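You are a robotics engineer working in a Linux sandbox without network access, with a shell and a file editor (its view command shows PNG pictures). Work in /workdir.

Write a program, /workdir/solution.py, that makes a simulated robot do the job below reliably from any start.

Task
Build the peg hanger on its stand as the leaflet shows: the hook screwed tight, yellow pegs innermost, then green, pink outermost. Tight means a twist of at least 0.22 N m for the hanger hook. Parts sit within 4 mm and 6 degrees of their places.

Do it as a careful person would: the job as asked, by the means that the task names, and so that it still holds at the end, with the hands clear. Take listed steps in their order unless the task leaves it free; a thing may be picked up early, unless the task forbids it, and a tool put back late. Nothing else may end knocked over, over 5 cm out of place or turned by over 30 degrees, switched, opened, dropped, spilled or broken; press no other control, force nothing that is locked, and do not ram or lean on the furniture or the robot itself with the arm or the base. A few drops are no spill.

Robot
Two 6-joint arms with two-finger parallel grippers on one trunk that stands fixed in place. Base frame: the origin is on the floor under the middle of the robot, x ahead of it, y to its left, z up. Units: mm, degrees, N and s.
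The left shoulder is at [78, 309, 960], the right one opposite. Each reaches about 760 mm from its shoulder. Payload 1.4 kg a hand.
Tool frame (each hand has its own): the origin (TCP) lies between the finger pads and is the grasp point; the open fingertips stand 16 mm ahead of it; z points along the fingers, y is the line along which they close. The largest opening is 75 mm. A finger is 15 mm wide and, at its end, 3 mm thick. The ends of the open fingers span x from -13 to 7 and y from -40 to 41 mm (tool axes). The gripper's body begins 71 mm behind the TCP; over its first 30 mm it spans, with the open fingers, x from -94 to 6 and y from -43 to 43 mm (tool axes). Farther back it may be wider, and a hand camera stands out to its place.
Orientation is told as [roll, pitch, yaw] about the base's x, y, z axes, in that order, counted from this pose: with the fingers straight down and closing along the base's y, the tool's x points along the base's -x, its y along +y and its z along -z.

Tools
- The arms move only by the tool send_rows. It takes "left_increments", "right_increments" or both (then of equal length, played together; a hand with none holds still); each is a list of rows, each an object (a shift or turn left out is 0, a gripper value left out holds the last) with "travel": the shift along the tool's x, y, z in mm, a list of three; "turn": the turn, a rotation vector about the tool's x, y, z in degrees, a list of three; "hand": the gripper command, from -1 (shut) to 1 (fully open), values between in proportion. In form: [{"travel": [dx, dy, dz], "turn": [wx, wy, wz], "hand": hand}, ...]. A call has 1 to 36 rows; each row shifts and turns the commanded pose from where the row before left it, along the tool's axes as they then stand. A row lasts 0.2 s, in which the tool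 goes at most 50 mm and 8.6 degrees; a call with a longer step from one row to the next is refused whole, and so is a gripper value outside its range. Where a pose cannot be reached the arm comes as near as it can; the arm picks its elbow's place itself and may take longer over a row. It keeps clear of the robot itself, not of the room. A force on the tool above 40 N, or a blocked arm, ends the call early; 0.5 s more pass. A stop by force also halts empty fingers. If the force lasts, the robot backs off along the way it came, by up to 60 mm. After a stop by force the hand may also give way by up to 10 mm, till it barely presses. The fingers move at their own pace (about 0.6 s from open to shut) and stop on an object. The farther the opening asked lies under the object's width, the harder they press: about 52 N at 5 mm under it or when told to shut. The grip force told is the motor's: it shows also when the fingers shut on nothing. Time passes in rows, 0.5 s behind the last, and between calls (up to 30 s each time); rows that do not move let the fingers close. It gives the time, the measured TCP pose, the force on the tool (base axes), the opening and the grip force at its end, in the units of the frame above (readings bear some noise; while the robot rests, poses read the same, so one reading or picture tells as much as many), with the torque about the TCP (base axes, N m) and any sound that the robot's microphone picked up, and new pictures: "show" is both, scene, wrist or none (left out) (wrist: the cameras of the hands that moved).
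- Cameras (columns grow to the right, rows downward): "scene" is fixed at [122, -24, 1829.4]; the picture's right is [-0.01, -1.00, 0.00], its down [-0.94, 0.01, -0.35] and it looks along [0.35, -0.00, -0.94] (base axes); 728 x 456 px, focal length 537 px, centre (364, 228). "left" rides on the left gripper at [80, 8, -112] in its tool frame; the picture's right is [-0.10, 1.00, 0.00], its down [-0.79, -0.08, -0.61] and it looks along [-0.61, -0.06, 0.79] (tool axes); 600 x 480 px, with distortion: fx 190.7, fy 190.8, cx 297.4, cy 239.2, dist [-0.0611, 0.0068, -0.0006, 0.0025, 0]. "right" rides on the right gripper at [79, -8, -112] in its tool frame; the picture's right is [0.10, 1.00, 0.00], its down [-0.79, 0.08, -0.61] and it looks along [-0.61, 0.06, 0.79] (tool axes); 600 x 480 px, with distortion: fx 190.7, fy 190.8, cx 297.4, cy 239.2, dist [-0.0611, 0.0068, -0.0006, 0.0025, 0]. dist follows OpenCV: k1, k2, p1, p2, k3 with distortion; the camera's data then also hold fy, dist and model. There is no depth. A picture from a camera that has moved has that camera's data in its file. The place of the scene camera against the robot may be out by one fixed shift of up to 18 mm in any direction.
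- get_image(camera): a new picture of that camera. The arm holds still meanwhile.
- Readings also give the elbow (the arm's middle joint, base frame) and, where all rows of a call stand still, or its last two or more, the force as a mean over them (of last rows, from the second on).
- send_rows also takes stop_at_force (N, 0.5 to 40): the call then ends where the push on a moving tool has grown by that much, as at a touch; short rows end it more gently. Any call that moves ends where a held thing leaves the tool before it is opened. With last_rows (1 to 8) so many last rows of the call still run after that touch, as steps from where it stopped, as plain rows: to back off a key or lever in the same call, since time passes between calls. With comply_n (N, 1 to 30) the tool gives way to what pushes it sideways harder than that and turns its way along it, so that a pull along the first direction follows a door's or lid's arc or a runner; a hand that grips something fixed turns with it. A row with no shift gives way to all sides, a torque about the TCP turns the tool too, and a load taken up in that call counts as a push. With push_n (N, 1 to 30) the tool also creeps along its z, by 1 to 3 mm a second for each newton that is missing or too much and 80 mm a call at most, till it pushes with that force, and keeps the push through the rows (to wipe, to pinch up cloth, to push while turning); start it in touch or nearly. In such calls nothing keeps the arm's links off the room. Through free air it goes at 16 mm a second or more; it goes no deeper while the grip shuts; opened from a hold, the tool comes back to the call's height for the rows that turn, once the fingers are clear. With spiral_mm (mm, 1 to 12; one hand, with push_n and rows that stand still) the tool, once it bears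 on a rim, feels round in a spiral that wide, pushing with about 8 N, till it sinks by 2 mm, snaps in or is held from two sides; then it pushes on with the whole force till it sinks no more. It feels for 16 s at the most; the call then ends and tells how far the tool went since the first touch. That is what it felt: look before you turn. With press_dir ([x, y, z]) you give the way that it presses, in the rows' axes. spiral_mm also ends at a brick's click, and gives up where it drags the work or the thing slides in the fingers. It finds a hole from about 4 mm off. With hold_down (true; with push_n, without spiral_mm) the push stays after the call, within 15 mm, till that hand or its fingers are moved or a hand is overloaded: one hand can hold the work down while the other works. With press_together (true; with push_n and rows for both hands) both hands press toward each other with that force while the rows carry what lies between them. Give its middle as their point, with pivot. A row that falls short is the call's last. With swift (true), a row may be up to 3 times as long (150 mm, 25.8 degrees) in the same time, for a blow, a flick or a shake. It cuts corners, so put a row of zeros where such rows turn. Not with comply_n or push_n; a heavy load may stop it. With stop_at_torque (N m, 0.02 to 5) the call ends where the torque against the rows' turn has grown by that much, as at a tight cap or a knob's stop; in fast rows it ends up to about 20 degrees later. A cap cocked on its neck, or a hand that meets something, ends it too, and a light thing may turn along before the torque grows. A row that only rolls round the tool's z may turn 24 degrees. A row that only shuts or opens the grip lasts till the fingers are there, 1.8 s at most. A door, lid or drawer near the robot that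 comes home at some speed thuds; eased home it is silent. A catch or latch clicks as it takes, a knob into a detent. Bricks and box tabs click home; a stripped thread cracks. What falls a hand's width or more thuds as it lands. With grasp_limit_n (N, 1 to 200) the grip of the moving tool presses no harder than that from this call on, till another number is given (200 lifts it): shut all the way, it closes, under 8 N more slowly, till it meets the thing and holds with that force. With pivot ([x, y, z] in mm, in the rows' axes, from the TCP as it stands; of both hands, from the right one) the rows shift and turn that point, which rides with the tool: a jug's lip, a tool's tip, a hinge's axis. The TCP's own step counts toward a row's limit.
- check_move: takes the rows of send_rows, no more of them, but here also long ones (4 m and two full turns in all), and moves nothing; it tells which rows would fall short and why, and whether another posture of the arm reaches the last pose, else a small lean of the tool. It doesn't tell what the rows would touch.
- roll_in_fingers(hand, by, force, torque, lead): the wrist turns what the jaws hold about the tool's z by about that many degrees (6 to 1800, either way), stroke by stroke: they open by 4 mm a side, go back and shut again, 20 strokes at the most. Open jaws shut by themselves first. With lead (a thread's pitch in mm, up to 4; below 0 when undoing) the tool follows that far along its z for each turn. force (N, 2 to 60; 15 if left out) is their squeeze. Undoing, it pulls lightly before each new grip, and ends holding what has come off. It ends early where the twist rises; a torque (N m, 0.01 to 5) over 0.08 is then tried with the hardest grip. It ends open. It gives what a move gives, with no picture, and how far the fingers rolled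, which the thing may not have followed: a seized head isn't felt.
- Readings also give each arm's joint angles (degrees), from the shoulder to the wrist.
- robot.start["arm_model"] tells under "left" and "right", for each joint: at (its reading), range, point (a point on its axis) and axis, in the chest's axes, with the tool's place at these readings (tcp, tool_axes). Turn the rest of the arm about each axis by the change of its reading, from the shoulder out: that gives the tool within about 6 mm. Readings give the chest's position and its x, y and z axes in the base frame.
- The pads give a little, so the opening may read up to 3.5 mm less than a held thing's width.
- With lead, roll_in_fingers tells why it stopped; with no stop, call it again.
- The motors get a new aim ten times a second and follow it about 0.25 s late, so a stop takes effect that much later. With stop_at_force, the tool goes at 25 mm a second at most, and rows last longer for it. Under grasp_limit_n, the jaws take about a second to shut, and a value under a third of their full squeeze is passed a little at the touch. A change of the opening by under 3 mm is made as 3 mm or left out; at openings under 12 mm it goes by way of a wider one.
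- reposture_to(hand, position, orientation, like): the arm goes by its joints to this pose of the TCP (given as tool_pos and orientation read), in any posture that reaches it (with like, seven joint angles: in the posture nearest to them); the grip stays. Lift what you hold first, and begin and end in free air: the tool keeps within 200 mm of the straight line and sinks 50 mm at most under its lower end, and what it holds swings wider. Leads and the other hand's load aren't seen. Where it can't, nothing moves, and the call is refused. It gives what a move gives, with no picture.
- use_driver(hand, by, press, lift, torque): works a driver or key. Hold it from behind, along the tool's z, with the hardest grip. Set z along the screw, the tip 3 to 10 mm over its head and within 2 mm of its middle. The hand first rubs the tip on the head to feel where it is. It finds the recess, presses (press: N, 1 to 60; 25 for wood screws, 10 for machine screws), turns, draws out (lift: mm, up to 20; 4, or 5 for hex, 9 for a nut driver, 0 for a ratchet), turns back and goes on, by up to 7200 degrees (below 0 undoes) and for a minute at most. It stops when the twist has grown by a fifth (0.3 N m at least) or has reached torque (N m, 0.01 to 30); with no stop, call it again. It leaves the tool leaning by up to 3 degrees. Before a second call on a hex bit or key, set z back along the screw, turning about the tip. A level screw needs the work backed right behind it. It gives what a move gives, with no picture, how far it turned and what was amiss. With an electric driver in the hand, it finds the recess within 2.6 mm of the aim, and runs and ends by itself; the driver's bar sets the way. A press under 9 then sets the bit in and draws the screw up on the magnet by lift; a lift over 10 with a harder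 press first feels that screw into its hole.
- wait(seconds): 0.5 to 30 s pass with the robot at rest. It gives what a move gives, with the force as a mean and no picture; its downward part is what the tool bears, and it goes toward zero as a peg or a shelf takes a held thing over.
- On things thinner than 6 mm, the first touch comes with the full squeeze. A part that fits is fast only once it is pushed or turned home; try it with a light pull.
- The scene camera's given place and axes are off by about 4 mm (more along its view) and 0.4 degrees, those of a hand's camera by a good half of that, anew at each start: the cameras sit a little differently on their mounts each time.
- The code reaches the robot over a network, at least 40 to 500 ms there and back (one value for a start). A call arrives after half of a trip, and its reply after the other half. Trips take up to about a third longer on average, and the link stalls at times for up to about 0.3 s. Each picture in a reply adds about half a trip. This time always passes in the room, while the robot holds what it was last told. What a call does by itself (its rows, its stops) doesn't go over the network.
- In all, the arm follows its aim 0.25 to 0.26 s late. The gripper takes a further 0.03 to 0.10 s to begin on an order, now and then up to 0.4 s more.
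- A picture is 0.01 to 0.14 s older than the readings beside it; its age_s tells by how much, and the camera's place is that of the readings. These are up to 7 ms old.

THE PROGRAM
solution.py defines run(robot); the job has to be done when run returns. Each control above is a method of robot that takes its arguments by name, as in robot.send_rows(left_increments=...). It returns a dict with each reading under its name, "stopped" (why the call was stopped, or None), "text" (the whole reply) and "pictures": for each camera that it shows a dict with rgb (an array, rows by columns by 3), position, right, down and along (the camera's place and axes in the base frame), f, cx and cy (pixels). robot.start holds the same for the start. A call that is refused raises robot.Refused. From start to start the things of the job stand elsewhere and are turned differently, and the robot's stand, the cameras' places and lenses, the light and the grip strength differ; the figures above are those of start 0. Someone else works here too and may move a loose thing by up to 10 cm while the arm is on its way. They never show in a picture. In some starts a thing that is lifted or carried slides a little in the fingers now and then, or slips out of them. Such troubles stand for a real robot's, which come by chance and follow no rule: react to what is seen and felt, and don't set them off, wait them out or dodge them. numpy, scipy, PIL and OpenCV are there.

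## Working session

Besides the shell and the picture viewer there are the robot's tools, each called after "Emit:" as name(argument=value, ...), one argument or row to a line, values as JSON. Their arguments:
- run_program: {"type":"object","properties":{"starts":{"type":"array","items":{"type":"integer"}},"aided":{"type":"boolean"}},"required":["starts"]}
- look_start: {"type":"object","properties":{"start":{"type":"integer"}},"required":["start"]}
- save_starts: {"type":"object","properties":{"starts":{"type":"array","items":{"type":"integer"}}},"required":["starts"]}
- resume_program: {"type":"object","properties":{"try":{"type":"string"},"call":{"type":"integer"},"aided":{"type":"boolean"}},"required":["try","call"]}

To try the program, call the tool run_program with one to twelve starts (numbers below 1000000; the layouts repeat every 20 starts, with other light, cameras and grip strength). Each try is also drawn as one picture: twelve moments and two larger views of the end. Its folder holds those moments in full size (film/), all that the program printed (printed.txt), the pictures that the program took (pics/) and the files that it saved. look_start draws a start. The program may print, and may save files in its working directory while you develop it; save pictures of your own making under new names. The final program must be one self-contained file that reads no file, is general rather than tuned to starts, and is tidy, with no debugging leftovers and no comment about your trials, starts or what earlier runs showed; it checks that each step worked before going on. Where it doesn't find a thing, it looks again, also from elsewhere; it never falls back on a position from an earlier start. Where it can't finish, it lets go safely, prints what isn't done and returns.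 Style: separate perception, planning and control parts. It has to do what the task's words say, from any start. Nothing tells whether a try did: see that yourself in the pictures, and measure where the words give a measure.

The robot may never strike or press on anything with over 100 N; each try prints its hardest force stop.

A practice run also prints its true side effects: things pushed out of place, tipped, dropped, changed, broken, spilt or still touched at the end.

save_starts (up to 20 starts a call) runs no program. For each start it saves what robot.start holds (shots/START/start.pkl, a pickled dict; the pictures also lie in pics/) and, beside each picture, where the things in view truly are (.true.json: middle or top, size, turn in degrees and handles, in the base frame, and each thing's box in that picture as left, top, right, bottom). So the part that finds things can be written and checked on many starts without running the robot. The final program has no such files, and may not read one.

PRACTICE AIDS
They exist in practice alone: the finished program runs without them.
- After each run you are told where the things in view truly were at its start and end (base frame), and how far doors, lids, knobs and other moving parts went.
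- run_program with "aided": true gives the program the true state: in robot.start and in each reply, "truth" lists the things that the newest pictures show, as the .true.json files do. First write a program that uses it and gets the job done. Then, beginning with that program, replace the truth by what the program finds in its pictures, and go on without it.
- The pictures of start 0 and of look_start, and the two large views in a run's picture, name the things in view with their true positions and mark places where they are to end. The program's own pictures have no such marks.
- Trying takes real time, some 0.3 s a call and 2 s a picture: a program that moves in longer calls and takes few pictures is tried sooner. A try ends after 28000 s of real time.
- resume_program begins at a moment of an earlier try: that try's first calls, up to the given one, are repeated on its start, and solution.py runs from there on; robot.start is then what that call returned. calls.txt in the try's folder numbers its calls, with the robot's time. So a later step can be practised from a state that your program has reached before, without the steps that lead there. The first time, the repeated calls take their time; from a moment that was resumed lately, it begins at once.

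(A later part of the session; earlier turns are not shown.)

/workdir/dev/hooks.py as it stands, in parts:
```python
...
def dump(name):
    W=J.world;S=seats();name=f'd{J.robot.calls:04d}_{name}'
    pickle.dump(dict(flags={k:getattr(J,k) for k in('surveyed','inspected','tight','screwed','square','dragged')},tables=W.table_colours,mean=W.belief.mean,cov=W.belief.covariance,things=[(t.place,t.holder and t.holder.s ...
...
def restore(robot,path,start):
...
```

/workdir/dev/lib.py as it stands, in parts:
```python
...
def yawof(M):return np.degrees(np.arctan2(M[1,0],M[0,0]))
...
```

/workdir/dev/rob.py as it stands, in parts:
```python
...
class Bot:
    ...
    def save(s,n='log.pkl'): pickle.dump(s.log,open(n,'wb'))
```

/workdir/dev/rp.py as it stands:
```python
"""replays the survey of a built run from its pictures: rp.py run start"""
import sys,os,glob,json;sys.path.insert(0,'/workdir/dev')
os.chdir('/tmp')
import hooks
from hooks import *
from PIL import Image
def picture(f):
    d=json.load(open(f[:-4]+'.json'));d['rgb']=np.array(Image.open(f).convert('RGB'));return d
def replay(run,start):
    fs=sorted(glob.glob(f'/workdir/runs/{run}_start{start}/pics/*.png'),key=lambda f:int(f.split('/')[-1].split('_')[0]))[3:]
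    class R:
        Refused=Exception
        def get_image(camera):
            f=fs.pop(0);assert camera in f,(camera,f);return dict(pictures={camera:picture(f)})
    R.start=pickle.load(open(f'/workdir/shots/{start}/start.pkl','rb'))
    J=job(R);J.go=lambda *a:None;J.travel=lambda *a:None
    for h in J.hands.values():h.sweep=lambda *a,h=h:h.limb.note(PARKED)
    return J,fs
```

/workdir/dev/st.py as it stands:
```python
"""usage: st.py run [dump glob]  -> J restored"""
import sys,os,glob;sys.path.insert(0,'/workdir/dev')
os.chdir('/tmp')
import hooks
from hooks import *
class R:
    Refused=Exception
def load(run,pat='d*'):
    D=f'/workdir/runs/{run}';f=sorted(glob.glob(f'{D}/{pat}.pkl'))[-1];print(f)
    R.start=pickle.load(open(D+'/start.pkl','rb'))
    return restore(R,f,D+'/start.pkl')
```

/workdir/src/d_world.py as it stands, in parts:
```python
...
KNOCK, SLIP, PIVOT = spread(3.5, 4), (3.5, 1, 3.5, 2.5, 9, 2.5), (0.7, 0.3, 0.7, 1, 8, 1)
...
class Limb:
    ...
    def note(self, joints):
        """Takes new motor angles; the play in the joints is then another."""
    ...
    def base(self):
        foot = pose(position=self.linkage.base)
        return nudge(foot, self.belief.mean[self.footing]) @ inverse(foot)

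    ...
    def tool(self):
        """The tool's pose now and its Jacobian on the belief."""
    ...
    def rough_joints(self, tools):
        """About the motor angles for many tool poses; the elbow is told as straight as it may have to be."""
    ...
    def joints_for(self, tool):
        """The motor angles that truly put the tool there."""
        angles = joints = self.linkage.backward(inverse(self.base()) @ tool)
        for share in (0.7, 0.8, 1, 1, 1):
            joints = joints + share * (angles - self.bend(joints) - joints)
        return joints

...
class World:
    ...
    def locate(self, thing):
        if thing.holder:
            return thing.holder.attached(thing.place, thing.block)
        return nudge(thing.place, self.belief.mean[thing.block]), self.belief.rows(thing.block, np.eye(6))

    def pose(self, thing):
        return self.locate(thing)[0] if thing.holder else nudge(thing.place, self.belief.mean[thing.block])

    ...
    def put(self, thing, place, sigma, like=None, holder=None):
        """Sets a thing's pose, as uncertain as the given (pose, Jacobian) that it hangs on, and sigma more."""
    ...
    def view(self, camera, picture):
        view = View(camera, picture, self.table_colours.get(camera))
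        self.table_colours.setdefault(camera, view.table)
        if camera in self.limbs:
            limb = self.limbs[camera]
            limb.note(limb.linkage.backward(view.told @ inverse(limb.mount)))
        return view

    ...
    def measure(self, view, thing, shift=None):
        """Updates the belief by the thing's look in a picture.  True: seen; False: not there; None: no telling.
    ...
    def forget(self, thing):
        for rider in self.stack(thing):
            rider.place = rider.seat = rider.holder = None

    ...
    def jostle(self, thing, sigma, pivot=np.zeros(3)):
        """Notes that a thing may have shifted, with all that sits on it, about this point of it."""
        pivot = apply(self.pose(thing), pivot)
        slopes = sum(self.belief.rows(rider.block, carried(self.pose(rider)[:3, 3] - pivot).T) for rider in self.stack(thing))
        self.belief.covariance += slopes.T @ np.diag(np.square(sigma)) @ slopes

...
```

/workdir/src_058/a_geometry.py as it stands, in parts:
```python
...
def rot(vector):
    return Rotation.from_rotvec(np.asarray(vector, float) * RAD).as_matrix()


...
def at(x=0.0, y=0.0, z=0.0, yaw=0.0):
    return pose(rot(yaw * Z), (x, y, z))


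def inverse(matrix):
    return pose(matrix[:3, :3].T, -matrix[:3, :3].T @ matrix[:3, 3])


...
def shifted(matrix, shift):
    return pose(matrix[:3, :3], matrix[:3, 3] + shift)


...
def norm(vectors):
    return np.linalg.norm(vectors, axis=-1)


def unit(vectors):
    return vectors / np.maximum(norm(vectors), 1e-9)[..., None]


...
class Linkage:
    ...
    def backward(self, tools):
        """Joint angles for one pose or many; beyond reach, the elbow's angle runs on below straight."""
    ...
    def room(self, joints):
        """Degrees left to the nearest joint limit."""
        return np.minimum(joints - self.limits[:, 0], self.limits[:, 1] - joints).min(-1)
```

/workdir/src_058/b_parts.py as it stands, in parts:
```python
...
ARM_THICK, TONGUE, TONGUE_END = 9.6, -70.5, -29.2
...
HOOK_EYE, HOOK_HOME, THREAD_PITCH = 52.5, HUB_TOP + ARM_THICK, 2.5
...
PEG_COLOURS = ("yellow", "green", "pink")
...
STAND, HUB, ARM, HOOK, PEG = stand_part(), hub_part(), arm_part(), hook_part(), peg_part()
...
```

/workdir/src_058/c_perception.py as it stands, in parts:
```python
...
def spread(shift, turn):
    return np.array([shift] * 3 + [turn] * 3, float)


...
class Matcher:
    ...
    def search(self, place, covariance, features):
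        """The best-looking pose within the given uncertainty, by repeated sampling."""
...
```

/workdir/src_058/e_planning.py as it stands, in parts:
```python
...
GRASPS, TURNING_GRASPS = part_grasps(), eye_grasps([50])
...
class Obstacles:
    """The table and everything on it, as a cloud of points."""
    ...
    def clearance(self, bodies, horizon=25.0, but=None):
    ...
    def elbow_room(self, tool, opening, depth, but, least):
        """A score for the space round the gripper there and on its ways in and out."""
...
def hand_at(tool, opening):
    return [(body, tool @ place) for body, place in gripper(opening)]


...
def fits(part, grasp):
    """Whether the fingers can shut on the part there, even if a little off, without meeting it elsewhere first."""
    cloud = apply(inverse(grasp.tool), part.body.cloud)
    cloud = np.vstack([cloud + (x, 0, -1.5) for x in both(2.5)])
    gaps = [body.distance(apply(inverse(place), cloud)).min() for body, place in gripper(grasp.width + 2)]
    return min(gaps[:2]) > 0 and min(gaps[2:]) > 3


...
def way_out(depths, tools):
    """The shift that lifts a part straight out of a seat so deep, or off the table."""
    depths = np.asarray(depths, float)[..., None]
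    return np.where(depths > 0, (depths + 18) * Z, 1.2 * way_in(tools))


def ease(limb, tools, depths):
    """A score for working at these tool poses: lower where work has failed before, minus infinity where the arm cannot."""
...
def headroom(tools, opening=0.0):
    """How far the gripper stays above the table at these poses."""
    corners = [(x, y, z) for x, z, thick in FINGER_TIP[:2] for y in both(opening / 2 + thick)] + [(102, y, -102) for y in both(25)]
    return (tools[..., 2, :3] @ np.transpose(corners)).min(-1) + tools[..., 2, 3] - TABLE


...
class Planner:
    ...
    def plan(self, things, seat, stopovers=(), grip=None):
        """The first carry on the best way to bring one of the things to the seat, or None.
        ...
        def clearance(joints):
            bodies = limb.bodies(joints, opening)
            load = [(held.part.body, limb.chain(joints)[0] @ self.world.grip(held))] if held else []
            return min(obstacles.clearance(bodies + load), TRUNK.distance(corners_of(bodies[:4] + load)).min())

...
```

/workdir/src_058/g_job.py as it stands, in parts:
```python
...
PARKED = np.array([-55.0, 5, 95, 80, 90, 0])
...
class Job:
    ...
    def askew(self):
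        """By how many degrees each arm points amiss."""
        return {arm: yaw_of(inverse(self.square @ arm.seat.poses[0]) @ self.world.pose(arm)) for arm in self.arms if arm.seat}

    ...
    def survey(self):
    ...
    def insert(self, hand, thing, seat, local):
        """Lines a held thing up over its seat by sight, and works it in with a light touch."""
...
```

```bash
cd /workdir && cat > /tmp/t2.py <<'E'
import sys;sys.path.insert(0,'/workdir/dev')
from st import *
R.start=pickle.load(open('/workdir/shots/247/start.pkl','rb'))
J=restore(R,sorted(glob.glob('/tmp/d*_survey.pkl'))[-1],'/workdir/shots/247/start.pkl');W=J.world
S=W.pose(J.stand)
W.put(J.hub,S@J.tenon.poses[0],spread(1,1));J.hub.seat=J.tenon
for a,s in zip(J.arms,J.sockets):W.put(a,W.pose(J.hub)@s.poses[0],spread(1,1));a.seat=s
c=J.planner.plan([J.hook],J.stud);print(c and (c.score,c.goal.seat is J.stud,c.goal.pose[:3,3]))
L=W.limbs['left'];H=W.pose(J.hook);print(L.linkage.limits, L.linkage.base)
G=GRASPS[HOOK];T=np.array([H@g.tool for g in G]);O=Obstacles(W)
q=L.rough_joints(T.copy());e=ease(L,T,0)
idx=np.argsort(-q[:,2])
n=0
for i in idx:
    if headroom(T[i])<1.2 or not fits(HOOK,G[i]):continue
    hi=shifted(T[i],way_out(0,T[i]))
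    print(i,G[i].width,round(G[i].worth,1),T[i][:3,2],'rough',q[i],'exact el',L.joints_for(T[i])[2].round(1),'room',L.linkage.room(L.joints_for(T[i])).round(1),L.linkage.room(L.joints_for(hi)).round(1),'ease',round(float(e[i]),2),'clear',round(float(O.elbow_room(T[i],G[i].opening,0,J.hook,1.2)),2))
    n+=1
    if n>22:break
dump('hook')
E
time python3 /tmp/t2.py
```

```text
(np.float32(-2.9393227), True, array([533.37,  -1.02, 875.45]))
[[-148.  173.]
 [ -88.  118.]
 [  28.  175.]
 [ -88.   88.]
 [   2.  178.]
 [-118.  118.]] [ 60.   299.91 919.  ]
109 44 0.2 [ 0.82 -0.39 -0.42] rough [  0.05  68.75  70.23 -43.69  67.22 167.76] exact el 82.8 room -49.8 -49.1 ease -inf clear -inf
108 44 0.2 [ 0.85 -0.41 -0.34] rough [ -0.07  72.01  70.08 -52.    66.19 169.95] exact el 82.5 room -52.0 -51.4 ease -inf clear -inf
110 44 0.2 [ 0.78 -0.38 -0.5 ] rough [  0.24  66.12  68.97 -34.93  68.48 165.76] exact el 81.9 room -47.8 -47.1 ease -inf clear -inf
107 44 0.2 [ 0.87 -0.42 -0.26] rough [ -0.12  75.81  68.48 -59.73  65.42 172.28] exact el 80.9 room -54.3 -53.8 ease -inf clear -inf
111 44 0.2 [ 0.74 -0.36 -0.57] rough [  0.5   64.16  66.28 -25.79  69.94 163.96] exact el 79.7 room -46.0 -45.2 ease -inf clear 0.0
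106 44 0.2 [ 0.89 -0.43 -0.17] rough [ -0.09  80.11  65.34 -66.75  64.93 174.72] exact el 78.0 room -56.8 -56.4 ease -inf clear -inf
0 44 1.7 [ 0.78 -0.38 -0.5 ] rough [  0.67  67.92  64.99 -33.64  68.84 166.01] exact el 78.5 room -48.1 -47.3 ease -inf clear -inf
1 44 1.7 [ 0.74 -0.36 -0.57] rough [  0.9   66.1   62.26 -24.67  70.26 164.22] exact el 76.3 room -46.3 -45.5 ease -inf clear 0.0
112 44 0.2 [ 0.69 -0.33 -0.64] rough [  0.81  62.97  62.04 -16.35  71.58 162.38] exact el 76.2 room -44.4 -43.7 ease -inf clear 0.0
209 44.05 -1.2 [ 0.88 -0.17 -0.44] rough [  5.84  61.34  60.52 -30.47  85.93  -2.85] exact el 75.0 room 47.0 57.6 ease 0.08 clear -0.5
105 44 0.2 [ 0.9  -0.43 -0.09] rough [  0.    84.85  60.44 -72.93  64.73 177.22] exact el 73.7 room -59.3 -59.1 ease -inf clear -inf
180 44 0.2 [ 0.82 -0.39 -0.42] rough [  1.78  62.06  58.48 -28.67  68.75 -11.37] exact el 73.4 room 45.4 55.4 ease 0.05 clear -inf
2 44 1.7 [ 0.69 -0.33 -0.64] rough [  1.19  65.02  57.91 -15.38  71.86 162.66] exact el 72.9 room -44.7 -44.0 ease -inf clear 0.0
213 42.8 -1.7 [ 0.9   0.07 -0.44] rough [  9.64  62.97  56.71 -28.65 102.8    5.5 ] exact el 71.8 room 43.8 54.8 ease 0.08 clear -0.51
113 44 0.2 [ 0.64 -0.31 -0.71] rough [  1.18  62.62  55.96  -6.62  73.36 161.04] exact el 71.4 room -43.1 -42.4 ease -inf clear 0.0
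208 44.05 -1.2 [ 0.85 -0.16 -0.5 ] rough [  5.93  61.66  54.37 -22.34  86.18  -3.17] exact el 70.1 room 42.1 52.3 ease 0.18 clear -0.35
104 44 0.2 [ 0.9  -0.44 -0.  ] rough [   0.17   90.06   53.3   -78.1    64.81 -180.28] exact el 67.6 room -62.3 -62.2 ease -inf clear -inf
3 44 1.7 [ 0.64 -0.31 -0.71] rough [  1.53  64.77  51.57  -5.77  73.59 161.32] exact el 67.9 room -43.4 -42.7 ease -inf clear 0.0
179 44 0.2 [ 0.78 -0.38 -0.5 ] rough [  2.25  62.42  50.49 -18.27  70.17 -13.07] exact el 67.1 room 39.1 48.7 ease 0.13 clear -0.37
212 42.8 -1.7 [ 0.86  0.06 -0.5 ] rough [  9.44  63.38  50.2  -20.53 102.17   6.19] exact el 66.7 room 38.7 49.5 ease 0.12 clear 0.0
114 44 0.2 [ 0.58 -0.28 -0.77] rough [  1.6   63.2   47.31   3.45  75.25 159.94] exact el 64.7 room -42.0 -41.3 ease -inf clear 0.0
49 44 1.7 [ 0.78 -0.38 -0.5 ] rough [  2.56  64.66  45.58 -17.42  70.43 -12.9 ] exact el 63.4 room 35.4 46.1 ease -0.06 clear -0.46
103 44 0.2 [ 0.9  -0.43  0.09] rough [   0.41   95.86   42.64  -82.04   65.18 -177.83] exact el 59.1 room -59.8 -59.6 ease -inf clear -inf
real	0m1.241s
user	0m1.342s
sys	0m0.070s
```

```bash
cd /workdir && python3 - <<'E'
import glob,json
fs=sorted(glob.glob('runs/061_start247/pics/*.png'),key=lambda f:int(f.split('/')[-1].split('_')[0]))
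out=[]
for f in fs[62:110]:
    d=json.load(open(f[:-4]+'.json'));out.append(f.split('/')[-1][:-4]+str([round(x) for x in d['position']]))
print(' '.join(out))
E
```

```text
189_right[467, -85, 936] 194_left[399, 264, 926] 196_left[401, 263, 891] 198_left[401, 263, 885] 202_left[400, 262, 933] 205_left[332, 42, 892] 211_left[330, 45, 901] 216_right[326, 68, 857] 219_right[331, 60, 822] 223_right[331, 60, 818] 226_right[324, 70, 860] 228_right[424, -125, 969] 232_right[425, -125, 958] 234_right[426, -123, 960] 236_right[425, -124, 942] 238_right[425, -124, 932] 242_right[419, -129, 971] 245_right[301, -72, 984] 247_right[482, -250, 984] 251_left[281, 51, 992] 253_left[469, 239, 994] 256_left[599, 305, 842] 260_scene[197, -187, 1843] 262_right[241, -259, 1003] 264_right[380, -430, 985] 266_right[278, -153, 942] 270_left[234, 254, 1010] 272_left[370, 437, 994] 274_left[262, 136, 951] 276_scene[197, -187, 1843] 278_right[244, -260, 1003] 280_right[382, -430, 986] 282_right[280, -152, 943] 285_left[234, 254, 1010] 288_left[370, 435, 993] 290_left[261, 136, 951] 292_scene[197, -187, 1843] 294_right[243, -260, 1002] 296_right[381, -429, 985] 298_right[277, -154, 941] 301_left[234, 253, 1010] 304_left[370, 434, 993] 306_left[262, 135, 951] 308_scene[197, -187, 1843] 310_right[245, -260, 1003] 312_right[381, -430, 986] 314_right[281, -152, 942] 317_left[233, 252, 1010]
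```

```bash
cd /workdir && python3 - <<'E'
from PIL import Image
import numpy as np
D='runs/061_start247/pics/'
a=np.array(Image.open(D+'256_left.png').convert('RGB'))[::-1,::-1]
b=np.array(Image.open(D+'272_left.png').convert('RGB'))[::-1,::-1]
Image.fromarray(np.hstack([a,b])).save('v/a.png')
E
```

```text
(no output)
```

View /workdir/v/a.png

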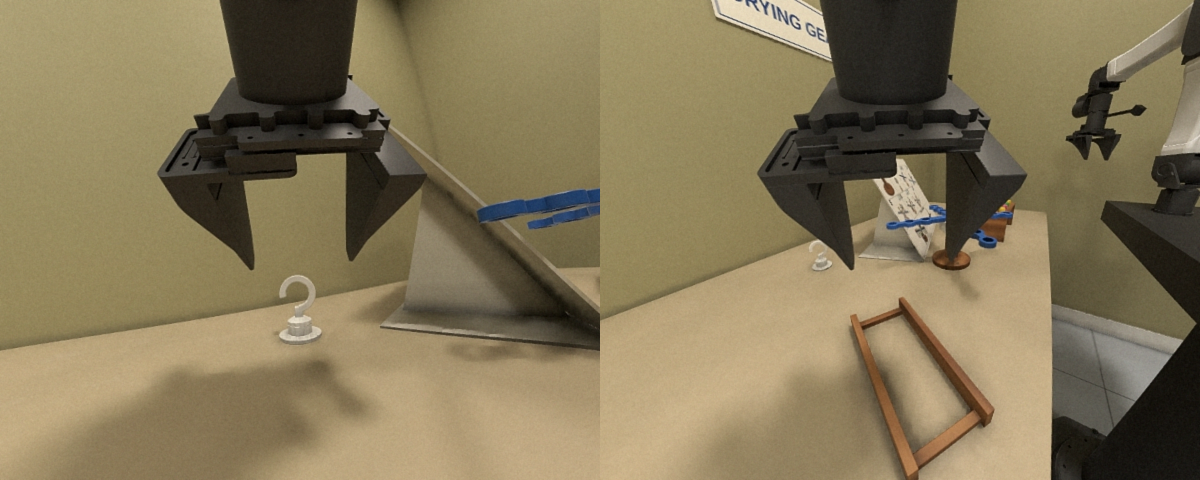

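```bash
cd /workdir && cat > /tmp/t3.py <<'E'
import sys;sys.path.insert(0,'/workdir/dev')
from rp import *
class R:Refused=Exception
R.start=pickle.load(open('/workdir/shots/247/start.pkl','rb'))
J=restore(R,sorted(glob.glob('/tmp/d*_hook.pkl'))[-1],'/workdir/shots/247/start.pkl');W=J.world
D='/workdir/runs/061_start247/pics/'
W.forget(J.hook)
v=W.view('left',picture(D+'256_left.png'));J.search(v,True);P=W.pose(J.hook);print(P[:3,3],yawof(P))
for h in J.hands.values():h.limb.note(PARKED)
v=W.view('scene',picture(D+'260_scene.png'));print(W.measure(v,J.hook,KNOCK));P=W.pose(J.hook);print(P[:3,3],yawof(P))
dump('moved')
c=J.planner.plan([J.hook],J.stud);print(c and (c.score,c.goal.seat is J.stud,c.goal.pose[:3,3]))
L=W.limbs['left'];H=W.pose(J.hook)
G=GRASPS[HOOK];T=np.array([H@g.tool for g in G]);O=Obstacles(W)
q=L.rough_joints(T.copy());e=ease(L,T,0)
n=0
for i in np.argsort(-q[:,2]):
    if headroom(T[i])<1.2 or not fits(HOOK,G[i]) or abs(q[i,5])>118:continue
    hi=shifted(T[i],way_out(0,T[i]))
    print(i,G[i].width,round(G[i].worth,1),T[i][:3,2],'rough',q[i],'exact',L.joints_for(T[i]),'ease',round(float(e[i]),2),'clear',round(float(O.elbow_room(T[i],G[i].opening,0,J.hook,1.2)),2),'head',headroom(T[i]).round())
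    n+=1
    if n>12:break
E
time python3 /tmp/t3.py
```

```text
[815.08 198.97 739.89] -119.82601320436184
True
[816.27 197.64 739.88] -118.42346154487241
None
207 44.05 -1.2 [ 0.87 -0.21 -0.44] rough [ 7.5  80.58  2.41 -9.38 85.13 -3.29] exact [ 7.56 70.89 43.42 -7.44 85.2  -3.32] ease -inf clear -0.29 head 9.0
135 44 0.2 [ 0.8  -0.43 -0.42] rough [  3.9   82.98   0.48  -5.82  68.37 -11.63] exact [  3.95  71.64  39.79  -3.52  68.38 -11.64] ease -inf clear -0.37 head 8.0
211 42.8 -1.7 [ 0.9   0.02 -0.44] rough [ 10.88  84.71  -0.27  -5.07 101.63   4.86] exact [ 10.96  73.44  35.76  -1.93 101.76   4.81] ease -inf clear -0.49 head 6.0
206 44.05 -1.2 [ 0.84 -0.2  -0.5 ] rough [ 7.58 88.6  -2.46  6.28 85.4  -3.67] exact [ 7.66 73.31 29.97  7.61 85.48 -3.69] ease -inf clear 0.0 head 19.0
210 42.8 -1.7 [ 0.87  0.02 -0.5 ] rough [ 10.72  90.57  -5.03  10.68 101.07   5.49] exact [ 10.82  77.27  19.67  14.39 101.24   5.45] ease -inf clear 0.0 head 16.0
134 44 0.2 [ 0.76 -0.41 -0.5 ] rough [  4.32  89.86  -5.49  13.41  69.75 -13.4 ] exact [  4.39  76.45  19.38  17.31  69.77 -13.4 ] ease -inf clear 0.0 head 21.0
24 44 1.7 [ 0.76 -0.41 -0.5 ] rough [  4.6   90.48  -8.61  15.67  69.99 -13.23] exact [  4.67  75.93  18.38  18.76  70.01 -13.24] ease -inf clear 0.0 head 15.0
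133 44 0.2 [ 0.72 -0.39 -0.57] rough [  4.77  88.08 -12.53  26.88  71.28 -14.97] exact [  4.84  71.49  18.33  28.43  71.3  -14.96] ease -inf clear 0.0 head 34.0
203 44.05 -1.2 [ 0.65 -0.62 -0.44] rough [  1.4   90.93 -14.06  21.43  53.48 -22.39] exact [  1.44  73.48  18.49  22.2   53.42 -22.38] ease -inf clear -0.29 head 9.0
23 44 1.7 [ 0.72 -0.39 -0.57] rough [  5.02  88.76 -15.42  28.86  71.48 -14.8 ] exact [  5.1   70.21  19.27  28.72  71.51 -14.8 ] ease -inf clear 0.0 head 28.0
202 44.05 -1.2 [ 0.63 -0.6  -0.5 ] rough [  1.91  89.45 -18.7   31.62  55.45 -24.78] exact [  1.95  67.83  22.04  28.71  55.39 -24.77] ease -inf clear 0.0 head 19.0
132 44 0.2 [ 0.67 -0.36 -0.64] rough [  5.23  86.56 -20.6   40.98  72.93 -16.33] exact [  5.32  60.28  29.49  33.52  72.96 -16.31] ease -inf clear 0.0 head 45.0
22 44 1.7 [ 0.67 -0.36 -0.64] rough [  5.46  87.29 -23.22  42.67  73.09 -16.17] exact [  5.55  60.02  28.81  34.4   73.12 -16.15] ease -inf clear 0.0 head 38.0
real	0m6.347s
user	0m6.160s
sys	0m0.556s
```

```bash
cd /workdir && cat > /tmp/t4.py <<'E'
import sys;sys.path.insert(0,'/workdir/dev')
from rp import *
start=int(sys.argv[1])
J,fs=replay('061',start)
J.survey();W=J.world
S=W.pose(J.stand);print('stand',S[:3,3],yawof(S))
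S=at(*S[:3,3],45)
W.put(J.hub,S@J.tenon.poses[0],spread(.3,1),W.locate(J.stand));J.hub.seat=J.tenon
for a,s in zip(J.arms,J.sockets):W.put(a,W.pose(J.hub)@s.poses[0],spread(.5,1),W.locate(J.hub));a.seat=s
W.put(J.hook,W.pose(J.hub)@at(z=HOOK_HOME),spread(1,1))
for c in PEG_COLOURS:
    for p,r in zip(J.pegs[c],J.rings[c]):W.put(p,W.pose(r.base)@r.poses[0],spread(1,1),W.locate(r.base))
print([round(yawof(W.pose(a))) for a in J.arms])
for f in fs[-int(sys.argv[2]):]:
    cam=f.split('_')[-1][:-4]
    if cam=='scene':continue
    for k,l in W.limbs.items():
        if k!=cam:l.note(PARKED)
    v=W.view(cam,picture(f));W.limbs[cam].opening=40
    W.jostle(J.hub,(.1,.1,.1,.7,.7,1))
    for a in J.arms:W.jostle(a,(.05,.05,.05,.1,.1,1),TONGUE*X)
    r=[W.measure(v,t,KNOCK if t is J.stand else None) for t in (J.stand,*J.arms,J.hub)]
    print(f.split('/')[-1][:-4],W.limbs[cam].tool()[0][:3,3].round(),''.join('+' if x else '.' for x in r),np.array([(yawof(W.pose(a))-45+45)%90-45 for a in J.arms]).round(1))
E
python3 /tmp/t4.py 702354 48; python3 /tmp/t4.py 48213 22
```

```text
stand [534.48  -0.19 739.66] 44.87348237160595
[45, 135, -135, -45]
818_right [414. -90. 887.] +.++++ [-3.1 -4.6 -5.  -1.9]
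820_right [412. -87. 886.] ++++.+ [-3.4 -5.4 -6.2 -2.1]
822_right [415. -91. 886.] ++++++ [-2.  -4.3 -4.8  0.5]
824_right [422. -98. 886.] +.++++ [ 0.7 -1.2 -1.3  3.9]
826_right [ 425. -101.  885.] +.++++ [ 1.8 -0.5  0.2  5. ]
828_right [ 426. -103.  885.] +.++.+ [ 2.2 -0.6  1.   5.3]
833_right [418. -96. 924.] +.++.+ [ 2.6 -0.   1.7  5.7]
835_right [427. -40. 941.] +.++.+ [ 2.4 -0.3  1.2  5.5]
837_right [ 527. -128.  940.] +.++++ [3.  2.3 0.7 6.8]
841_left [423.  41. 940.] +..+.+ [2.7 2.2 1.  6.6]
843_left [521. 130. 940.] ++++.+ [0.7 4.9 1.1 7. ]
846_right [ 419. -104.  928.] +.++.+ [-0.1  2.3  0.9  6.3]
848_right [ 427. -107.  891.] +.++.+ [-0.   2.4  0.8  6.3]
850_right [ 427. -106.  887.] +.++.+ [0.1 2.5 0.9 6.4]
852_right [ 427. -106.  887.] +.++.+ [-0.1  2.4  0.7  6.1]
854_right [ 430. -109.  886.] +.++.+ [0.6 2.9 2.  6.8]
856_right [ 432. -111.  886.] +.++.+ [1.2 3.4 3.3 7.3]
858_right [ 429. -109.  887.] +.+..+ [0.4 2.4 2.7 6.6]
860_right [ 427. -106.  887.] +.++.+ [-1.   1.1  1.3  5.1]
862_right [ 426. -105.  887.] +.+..+ [-1.8  0.5  0.7  4.2]
864_right [ 425. -105.  887.] +.+..+ [-2.1  0.3  0.4  3.9]
866_right [ 426. -105.  887.] +.++.+ [-2.4  0.1  0.4  3.6]
868_right [ 427. -106.  887.] +.++.+ [-2.5  0.4  0.3  3.5]
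872_right [ 416. -106.  922.] +.++.+ [-2.7  0.5  0.5  3.3]
874_right [425. -42. 940.] +.++.+ [-2.4  0.7  0.7  3.6]
877_right [ 529. -129.  940.] ++.+++ [0.3 0.9 0.9 4.5]
881_left [425.  41. 941.] +.++.+ [0.4 0.6 0.7 4.4]
883_left [522. 132. 939.] +++..+ [-1.6  1.4  0.5  4.2]
885_left [420. 112. 925.] ++.+.. [-0.6  1.8  0.7  4.7]
887_left [425. 108. 892.] ++.+.. [0.1 2.2 1.2 5. ]
889_left [425. 107. 888.] ++.+.. [-0.1  2.1  1.4  5. ]
891_left [425. 107. 888.] ++.+.. [-0.1  2.1  1.6  5. ]
893_left [425. 107. 888.] ++.+.. [-0.   2.1  1.5  4.9]
897_left [418. 110. 925.] ++.+.. [0.2 2.5 1.6 5.3]
901_right [428. -41. 942.] +.++.+ [0.2 0.6 1.6 4.8]
903_right [ 528. -130.  941.] +++++. [0.9 0.8 0.9 4.6]
907_left [424.  40. 939.] +.++.+ [0.8 0.8 0.4 4.5]
909_left [522. 133. 938.] +++..+ [-1.3  1.9  0.5  4.4]
911_left [418. 112. 925.] ++.+.. [-0.2  2.2  0.7  4.8]
914_left [425. 107. 893.] ++.+.. [0.1 2.4 1.  5. ]
917_left [424. 107. 888.] ++.+.. [-0.2  2.2  1.   4.8]
919_left [424. 107. 888.] ++.+.. [-0.1  2.1  0.9  4.7]
921_left [424. 107. 887.] ++.+.. [-0.3  2.2  1.2  4.7]
925_left [417. 111. 925.] ++.+.. [0.6 2.8 1.8 5.4]
929_right [428. -41. 939.] +.++.+ [0.7 1.  1.9 4.7]
931_right [ 528. -129.  940.] +++++. [1.1 1.1 1.1 4.7]
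935_left [424.  40. 940.] +.++.+ [1.1 1.2 1.  4.7]
937_left [521. 132. 938.] ++++.+ [0.  2.2 1.2 4.8]
stand [533.59   0.96 739.68] -45.43097393961873
[45, 135, -135, -45]
785_right [ 626. -106.  885.] ++..++ [-3.1 -2.3 -2.3 -2.3]
787_right [ 632. -100.  882.] ++..++ [0.4 0.6 0.6 1. ]
789_right [ 628. -103.  882.] ++..++ [-1.5 -0.9 -0.9 -0.9]
791_right [ 630. -102.  884.] ++..++ [-0.9 -0.4 -0.4 -0.4]
793_right [633. -99. 883.] ++..+. [0.7 0.7 0.7 1.2]
795_right [ 632. -100.  882.] ++..++ [0.5 0.6 0.6 1. ]
799_right [619. -99. 920.] ....++ [1.2 1.4 1.4 1.7]
801_right [ 544. -283.  892.] +.++++ [1.8 2.  0.9 2.3]
803_right [ 553. -279.  858.] +.++++ [1.9 4.3 0.9 2.3]
805_right [ 552. -278.  852.] +..+++ [2.1 4.5 1.1 2.6]
810_right [ 552. -279.  947.] ++++++ [0.9 1.9 0.6 1.9]
813_right [421. 100. 981.] +.+.++ [0.7 1.2 0.5 1.4]
815_right [420.  99. 970.] +.+.++ [0.7 1.2 0.5 1.2]
817_right [418.  97. 954.] +.+.++ [0.8 0.8 0.6 1.7]
819_right [419.  97. 918.] +.+.++ [1.  1.1 0.7 1.3]
821_right [420.  98. 885.] +.+.++ [ 0.2 -0.4 -0.   0.2]
822_right [420.  98. 885.] +++.++ [-0.1 -0.1 -0.1  0.3]
826_right [411.  89. 921.] +.+.++ [ 0.1 -0.1  0.1  1. ]
828_right [427. -42. 939.] +.++.+ [0.2 0.5 0.6 1.2]
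830_right [ 527. -130.  939.] ++++++ [-0.4  0.8 -0.1  2. ]
834_left [424.  44. 941.] ++++.+ [0.1 0.8 0.3 2.2]
836_left [523. 133. 938.] ++++.+ [-0.6  1.6  0.2  2.1]
```

```bash
cd /workdir && cat > dev/truth.py <<'E'
"""true end places of the green and pink pegs"""
import numpy as np
T={'060_start212':[(612,-76),(458,76),(458,-76),(612,76),(430,-104),(641,-104),(640,104)],
'060_start216':[(459,77),(611,-77),(458,-75),(612,77),(429,-103),(640,-105),(640,105)],
'060_start224':[(459,-76),(611,-77),(458,76),(611,76),(431,-104),(640,-106),(640,105)],
'060_start225':[(459,76),(457,-76),(611,-77),(612,75),(430,103),(639,-106),(640,104)],
'060_start226':[(457,75),(459,-76),(612,-76),(610,77),(428,103),(641,-104),(638,106)],
'060_start227':[(457,76),(459,-76),(611,-76),(610,77),(430,-105),(429,103),(638,106)],
'060_start228':[(459,-76),(459,77),(611,-77),(610,77),(429,-105),(431,105),(639,104)],
'060_start229':[(459,77),(610,-78),(457,-75),(612,76),(428,-102),(431,106),(641,104)],
'060_start230':[(611,-77),(459,-77),(458,75),(609,79),(640,-105),(431,-106),(637,107)],
'060_start231':[(460,-77),(613,-75),(457,75),(610,77),(642,-104),(428,103),(638,105)],
'060_start232':[(459,-77),(611,-76),(458,76),(612,76),(640,-105),(430,105),(641,105)],
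'060_start239':[(459,77),(611,-76),(457,-75),(613,76),(429,-102),(640,-104),(642,103)],
'061_start48213':[(460,-77),(458,75),(614,-74),(611,76),(428,103),(643,-101),(640,105)],
'061_start702354':[(461,-78),(457,75),(616,-72),(610,78),(434,-107),(428,103),(638,106)]}
def angles(run):
    d=np.array(T[run],float)-(535,0);a=np.degrees(np.arctan2(d[:,1],d[:,0]));w=np.linalg.norm(d,axis=1)**2
    return np.array([np.average(((a-c+180)%360-180)[m],weights=w[m]) for c in (45,135,-135,-45) for m in [np.abs((a-c+180)%360-180)<20]])
E
cat > /tmp/t5.py <<'E'
import sys;sys.path.insert(0,'/workdir/dev')
from st import *
from rp import picture,Image
import truth,io,contextlib
def order(W,J,vals):
    out={}
    for a in J.arms:out[int(((yawof(W.pose(a))-45+45)%360)//90)]=vals[a]
    return np.array([out[k] for k in range(4)])
for run in truth.T:
    if not run.startswith('060'):continue
    with contextlib.redirect_stdout(io.StringIO()):J=load(run)
    W=J.world;D='/workdir/runs/'+run
    p=picture(D+'/pics/000_scene.png');p['rgb']=np.array(Image.open(sorted(glob.glob(D+'/film/11_*'))[0]).convert('RGB'))
    for l in W.limbs.values():l.note(PARKED)
    v=W.view('scene',p)
    W.jostle(J.hub,(.1,.1,.1,.7,.7,2))
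    for a in J.arms:W.jostle(a,(.05,.05,.05,.1,.1,2),TONGUE*X)
    r=[W.measure(v,t,None) for t in (J.rack,J.stand,*J.arms)]
    A=order(W,J,J.askew())
    r+=[W.measure(v,t,None) for c in PEG_COLOURS[::-1] for t in J.pegs[c]]
    B=order(W,J,J.askew());t=truth.angles(run)
    print(run[4:],p['rgb'].shape[:2],''.join('+' if x else '.' for x in r),'true',t.round(1),'arms',(A-t).round(1),'pegs',(B-t).round(1),'square',round((yawof(J.square))%90-45,2),'stand',round(yawof(W.pose(J.stand))%90-45,2),'rack',round((yawof(W.pose(J.rack))+90)%180-90,2))
E
python3 /tmp/t5.py; tail -2 /tmp/log.txt | cut -c1-600
```

```text
start212 (400, 640) .................. true [-0.3  0.4 -0.3  0.5] arms [ 0.3 -0.3  0.5 -0.2] pegs [ 0.3 -0.3  0.5 -0.2] square 0.21 stand -0.54 rack 0.22
start216 (400, 640) .................. true [ 0.  -0.4 -0.8 -0.1] arms [-1.1  1.   0.3 -0.3] pegs [-1.1  1.   0.3 -0.3] square -0.06 stand -1.79 rack 0.07
start224 (400, 640) .................. true [ 0.   0.4  0.  -0.3] arms [ 0.4  0.7 -0.7  0.7] pegs [ 0.4  0.7 -0.7  0.7] square -0.65 stand -0.9 rack -0.69
start225 (400, 640) .................. true [-0.4  0.4 -0.7 -0.5] arms [ 0.3  0.1  0.5 -0.8] pegs [ 0.3  0.1  0.5 -0.8] square -0.2 stand -1.03 rack -0.25
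start226 (400, 640) .................. true [0.8 1.1 0.  0.5] arms [-0.5 -0.3 -0.  -0.9] pegs [-0.5 -0.3 -0.  -0.9] square -0.52 stand -1.67 rack -1.07
start227 (400, 640) .................. true [0.8 0.8 0.  0. ] arms [-0.1 -0.3  1.3  0.2] pegs [-0.1 -0.3  1.3  0.2] square -0.34 stand -1.37 rack -0.31
start228 (400, 640) .................. true [ 0.3 -0.3 -0.2 -0.4] arms [0.5 0.3 0.9 0.1] pegs [0.5 0.3 0.9 0.1] square -0.42 stand -1.65 rack 0.04
start229 (400, 640) .................. true [-0.5 -0.5 -1.3 -1.1] arms [0.9 0.4 2.1 0.5] pegs [0.9 0.4 2.1 0.5] square -0.63 stand -2.36 rack 0.07
start230 (400, 640) .................. true [ 1.5  0.8  0.5 -0.1] arms [-1.3  0.3 -1.3 -0.4] pegs [-1.3  0.3 -1.3 -0.4] square -0.21 stand -0.63 rack -0.7
start231 (400, 640) .................. true [0.6 1.1 0.8 0.9] arms [-0.3 -0.5 -0.6 -0.8] pegs [-0.3 -0.5 -0.6 -0.8] square 0.19 stand -1.95 rack -0.33
start232 (400, 640) .................. true [-0.3  0.1  0.4  0. ] arms [-0.2  0.1  0.9 -0.5] pegs [-0.2  0.1  0.9 -0.5] square -0.23 stand -0.73 rack -0.43
start239 (400, 640) .................. true [-1.  -0.4 -1.1  0.2] arms [ 0.6 -0.3  1.1  0.2] pegs [ 0.6 -0.3  1.1  0.2] square -0.73 stand -2.32 rack -0.17
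   see #10 | rack 0.05/1.0/225 2.0 X33 | stand 0.10/0.4/37 1.0 X3 | arm 0.04/0.7/83 4.3 X4 | arm 0.02/0.6/70 5.5 X3 | arm 0.00/0.6/71 0.0 X0 | arm 0.04/0.7/83 9.4 X5 | peg 0.04/0.5/21 7.5 X3 | peg 0.09/0.7/19 10.6 X7 | peg 0.03/0.8/24 18.8 X8 | peg 0.00/0.5/18 0.0 X0 | peg 0.23/1.0/16 13.1 X6 | peg 0.00/0.7/22 0.0 X0 | peg 0.00/0.4/17 1.1 X0 | peg 0.12/1.0/23 8.7 X7 | peg 0.09/0.6/19 15.0 X23 | peg 0.36/0.4/18 1.2 X1 | peg 0.00/1.0/28 0.0 X0 | peg 0.05/0.6/23 4.4 X4
   see #11 | rack 0.01/0.5/139 0.4 X7 | stand 0.02/0.5/55 0.2 X1 | arm 0.05/0.7/90 14.2 X15 | arm 0.20/0.5/61 6.4 X7 | arm 0.02/0.6/82 2.9 X1 | arm 0.04/0.5/74 8.2 X4 | peg 0.14/0.5/29 25.7 X14 | peg 0.14/0.8/39 1.7 X5 | peg 0.13/0.9/45 5.5 X2 | peg 0.07/0.7/39 6.6 X3 | peg 0.03/0.9/45 3.0 X1 | peg 0.01/0.8/44 1.5 X1 | peg 0.03/0.9/43 7.7 X4 | peg 0.18/0.8/36 2.4 X3 | peg 0.03/0.5/29 8.3 X15 | peg 0.04/0.7/30 2.0 X4 | peg 0.13/0.9/41 4.6 X5 | peg 0.06/0.8/37 2.1 X5
```

```bash
cd /workdir && cat > /tmp/t6.py <<'E'
import sys;sys.path.insert(0,'/workdir/dev')
from rp import *
start=int(sys.argv[1])
J,fs=replay('061',start)
J.survey();W=J.world
S=at(*W.pose(J.stand)[:3,3],45)
W.put(J.hub,S@J.tenon.poses[0],spread(.3,1),W.locate(J.stand));J.hub.seat=J.tenon
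for a,s in zip(J.arms,J.sockets):W.put(a,W.pose(J.hub)@s.poses[0],spread(.5,1),W.locate(J.hub));a.seat=s
W.forget(J.hook)
for c in PEG_COLOURS:
    for p in J.pegs[c]:W.forget(p)
last=None;out=[]
for f in fs:
    n=int(f.split('/')[-1].split('_')[0]);cam=f.split('_')[-1][:-4]
    if cam=='scene' or n<int(sys.argv[2]):continue
    for k,l in W.limbs.items():
        if k!=cam:l.note(PARKED)
    v=W.view(cam,picture(f));W.limbs[cam].opening=40
    W.jostle(J.hub,(.1,.1,.1,.7,.7,1.5))
    for a in J.arms:W.jostle(a,(.05,.05,.05,.1,.1,.8),TONGUE*X)
    r=[W.measure(v,t,KNOCK if t is J.stand else None) for t in (J.stand,*J.arms,J.hub)]
    p=W.limbs[cam].tool()[0][:3,3];A=np.array([(yawof(W.pose(a)))%90-45 for a in J.arms])
    if r[4] and (last is None or norm(p-last)>30):
        out.append(f"{n}{cam[0]}({p[0]:.0f},{p[1]:.0f},{p[2]:.0f}) {A[3]-np.median(A[:3]):.1f}");last=p
print(' | '.join(out))
E
python3 /tmp/t6.py 702354 215 > /tmp/o1 & python3 /tmp/t6.py 48213 215 > /tmp/o2; wait; cat /tmp/o1; echo; cut -c1-2500 /tmp/o2
```

```text
216r(500,-34,876) -0.4 | 222r(495,-38,907) -0.3 | 226r(525,-130,940) 0.3 | 233l(525,132,939) 0.3 | 245l(529,2,947) 0.1 | 261l(529,20,985) -0.6 | 264l(509,-5,971) -0.2 | 266l(534,-2,922) -0.4 | 461l(440,-206,882) -0.1 | 463l(451,-222,852) 0.0 | 470l(453,-223,945) -0.2 | 472l(586,59,974) -1.0 | 480l(573,60,918) -0.6 | 482l(574,59,883) -1.2 | 488l(560,72,917) -0.7 | 492r(493,-387,889) 0.5 | 494r(502,-375,854) 0.6 | 502r(504,-374,947) -0.1 | 513r(580,-55,917) -1.4 | 515r(579,-53,883) -1.4 | 520r(568,-63,919) -1.1 | 522r(441,-372,891) -0.7 | 524r(450,-371,858) -1.1 | 531r(448,-371,946) -1.6 | 537r(474,44,972) -1.4 | 543r(476,45,923) -1.4 | 545r(477,44,887) -1.3 | 550r(469,39,926) -1.4 | 552r(543,-372,889) -1.8 | 554r(552,-371,858) -1.8 | 561r(550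,-371,949) -0.9 | 581l(482,-213,881) 0.5 | 583l(499,-224,850) -0.1 | 590l(499,-224,942) -0.3 | 592l(602,90,978) 0.5 | 608l(599,89,880) -1.3 | 616r(534,-232,889) -0.6 | 618r(546,-231,853) -1.9 | 625r(549,-231,946) -1.4 | 628r(605,-90,977) -0.9 | 634r(607,-83,913) -1.0 | 642r(496,-260,890) -0.9 | 651r(502,-272,948) -0.9 | 678r(452,-318,948) -0.8 | 693r(444,-77,926) -0.4 | 709l(631,122,974) -0.0 | 717l(632,120,878) -0.7 | 725r(493,-347,888) -1.3 | 727r(501,-332,856) 0.3 | 737r(632,-111,977) 0.2 | 746r(624,-115,918) -0.9 | 755r(638,-99,881) 2.2 | 765r(540,-337,888) 3.3 | 767r(548,-329,855) 3.3 | 794r(549,-275,856) 1.0 | 903r(523,-131,940) 3.9

224l(527,3,939) -0.2 | 245l(528,20,975) -0.2 | 248l(507,-7,981) -0.0 | 250l(527,-2,926) -0.2 | 447l(435,-208,879) 0.9 | 449l(451,-224,857) 0.6 | 463l(452,-224,946) 1.0 | 465l(584,57,978) -0.3 | 470l(572,62,950) -0.3 | 472l(573,61,915) -0.1 | 474l(573,60,883) -1.0 | 480l(560,74,915) -0.4 | 484r(443,-367,892) -0.2 | 486r(450,-368,859) -0.0 | 494r(452,-367,949) 0.5 | 512r(467,-48,925) -0.3 | 514r(540,-382,887) -0.3 | 516r(550,-375,857) -0.5 | 523r(551,-374,950) -1.1 | 525r(575,-52,981) -1.3 | 532r(570,-53,919) -1.9 | 534r(572,-52,887) -0.8 | 539r(559,-58,924) -1.1 | 550r(501,-373,950) -2.1 | 552r(475,48,983) -1.1 | 559r(472,45,918) -1.2 | 570l(479,-214,879) -1.2 | 572l(499,-224,849) -1.0 | 582l(499,-224,941) -0.9 | 585l(602,88,975) -0.4 | 589l(601,89,945) -0.6 | 591l(601,87,907) -0.7 | 602r(451,-333,895) -2.2 | 625r(449,-77,888) -1.1 | 630r(441,-74,931) -1.5 | 632r(546,-253,889) -1.7 | 634r(552,-239,856) -2.0 | 643r(600,-87,983) -1.2 | 649r(601,-88,919) -0.5 | 651r(601,-86,886) -0.2 | 657r(591,-94,919) 0.1 | 659r(488,-284,890) 0.0 | 661r(500,-281,861) -0.2 | 668r(499,-281,949) -0.4 | 702l(632,118,977) -1.1 | 713l(634,113,879) -1.0 | 739r(418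,-102,970) -0.9 | 756r(537,-341,890) -0.8 | 758r(551,-332,858) -1.9 | 766r(549,-331,947) -0.1 | 768r(625,-107,980) 0.3 | 778r(622,-107,887) -1.4 | 801r(539,-286,893) 0.7 | 803r(548,-282,859) 1.0 | 830r(522,-132,940) 1.0
```

```bash
cd /workdir && cat > /tmp/t7.py <<'E'
import sys;sys.path.insert(0,'/workdir/dev')
from st import *
R.start=pickle.load(open('/workdir/shots/247/start.pkl','rb'))
J=restore(R,sorted(glob.glob('/tmp/d*_moved.pkl'))[-1],'/workdir/shots/247/start.pkl');W=J.world
L=W.limbs['left'];K=L.linkage;print(K.points, K.tool[:3,3], R.start['arm_model']['left']['range'])
H=W.pose(J.hook);O=Obstacles(W)
def spare(T):
    """mm that the tool could go farther out before the elbow is at its limit"""
    out=unit((T[:3,3]-K.base)*(1,1,0));s=np.arange(-80,80,1.)
    q=K.backward(inverse(L.base())@np.array([shifted(T,d*out) for d in s]));return s[q[:,2]>31.5].max() if (q[:,2]>31.5).any() else -99
G=GRASPS[HOOK]
print('now',[(i,spare(H@G[i].tool)) for i in (207,135,211,24)])
res=[]
for side,flip,skew,down,bite in itertools.product((0,180),(90,-90),(-30,-15,0,15,30),(0,10,20,30),(4,)):
    # z along the hook's y (through the eye), closing upright
    T=at(0,0,HOOK_EYE+18.5,side+skew)@pose(rot(-(90+down)*X))@pose(rot((flip-90)*Z))@at(1,0,bite-16)
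    T=H@T;q=L.joints_for(T)
    res.append((spare(T),side,flip,skew,down,T[:3,2].round(2),T[:3,1].round(2),q.round(),round(float(O.clearance(hand_at(T,22)[2:],30,J.hook)))))
for r in sorted(res,key=lambda r:-r[0])[:10]:print(r)
E
python3 /tmp/t7.py
```

```text
[[  60.    299.91  919.  ]
 [  80.02  299.91  959.9 ]
 [  80.02  299.91 1223.93]
 [ 325.03  299.91 1283.88]
 [ 399.04  299.91 1283.88]
 [ 434.27  299.91 1283.88]] [ 565.34  299.91 1239.78] [[-148.0, 173.0], [-88.0, 118.0], [0.0, 0.0], [2.0, 175.0], [-88.0, 88.0], [2.0, 178.0], [-118.0, 118.0]]
now [(207, np.float64(-32.0)), (135, np.float64(-36.0)), (211, np.float64(-37.0)), (24, np.float64(-55.0))]
(np.float64(8.0), 0, 90, 30, 10, array([ 0.98,  0.03, -0.17]), array([-0.17, -0.  , -0.98]), array([  7.,  80.,  60., -49.,  99.,  91.]), 21)
(np.float64(7.0), 0, -90, 0, 10, array([ 0.87, -0.47, -0.17]), array([ 0.15, -0.08,  0.98]), array([  7.,  80.,  59., -48.,  69., -95.]), 30)
(np.float64(6.0), 0, -90, 15, 10, array([ 0.96, -0.23, -0.17]), array([ 0.17, -0.04,  0.98]), array([ 12.,  80.,  58., -48.,  89., -91.]), 30)
(np.float64(4.0), 0, 90, 30, 20, array([ 0.94,  0.03, -0.34]), array([-0.34, -0.01, -0.94]), array([  7.,  76.,  57., -32.,  99.,  93.]), 17)
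(np.float64(3.0), 0, -90, 0, 20, array([ 0.83, -0.45, -0.34]), array([ 0.3 , -0.16,  0.94]), array([  7.,  76.,  56., -30.,  70., -98.]), 30)
(np.float64(2.0), 0, -90, 15, 20, array([ 0.91, -0.22, -0.34]), array([ 0.33, -0.08,  0.94]), array([ 12.,  76.,  56., -31.,  89., -91.]), 30)
(np.float64(0.0), 0, 90, 30, 0, array([1.  , 0.03, 0.  ]), array([ 0.,  0., -1.]), array([  8.,  88.,  54., -61., 100.,  90.]), 21)
(np.float64(-1.0), 0, -90, 0, 0, array([ 0.88, -0.48,  0.  ]), array([-0., -0.,  1.]), array([  7.,  89.,  53., -61.,  69., -90.]), 28)
(np.float64(-1.0), 0, -90, 15, 0, array([ 0.97, -0.23,  0.  ]), array([-0., -0.,  1.]), array([ 12.,  89.,  52., -60.,  89., -91.]), 28)
(np.float64(-5.0), 0, 90, 15, 10, array([ 0.96, -0.23, -0.17]), array([-0.17,  0.04, -0.98]), array([  3.,  84.,  49., -43.,  80.,  88.]), 16)
```

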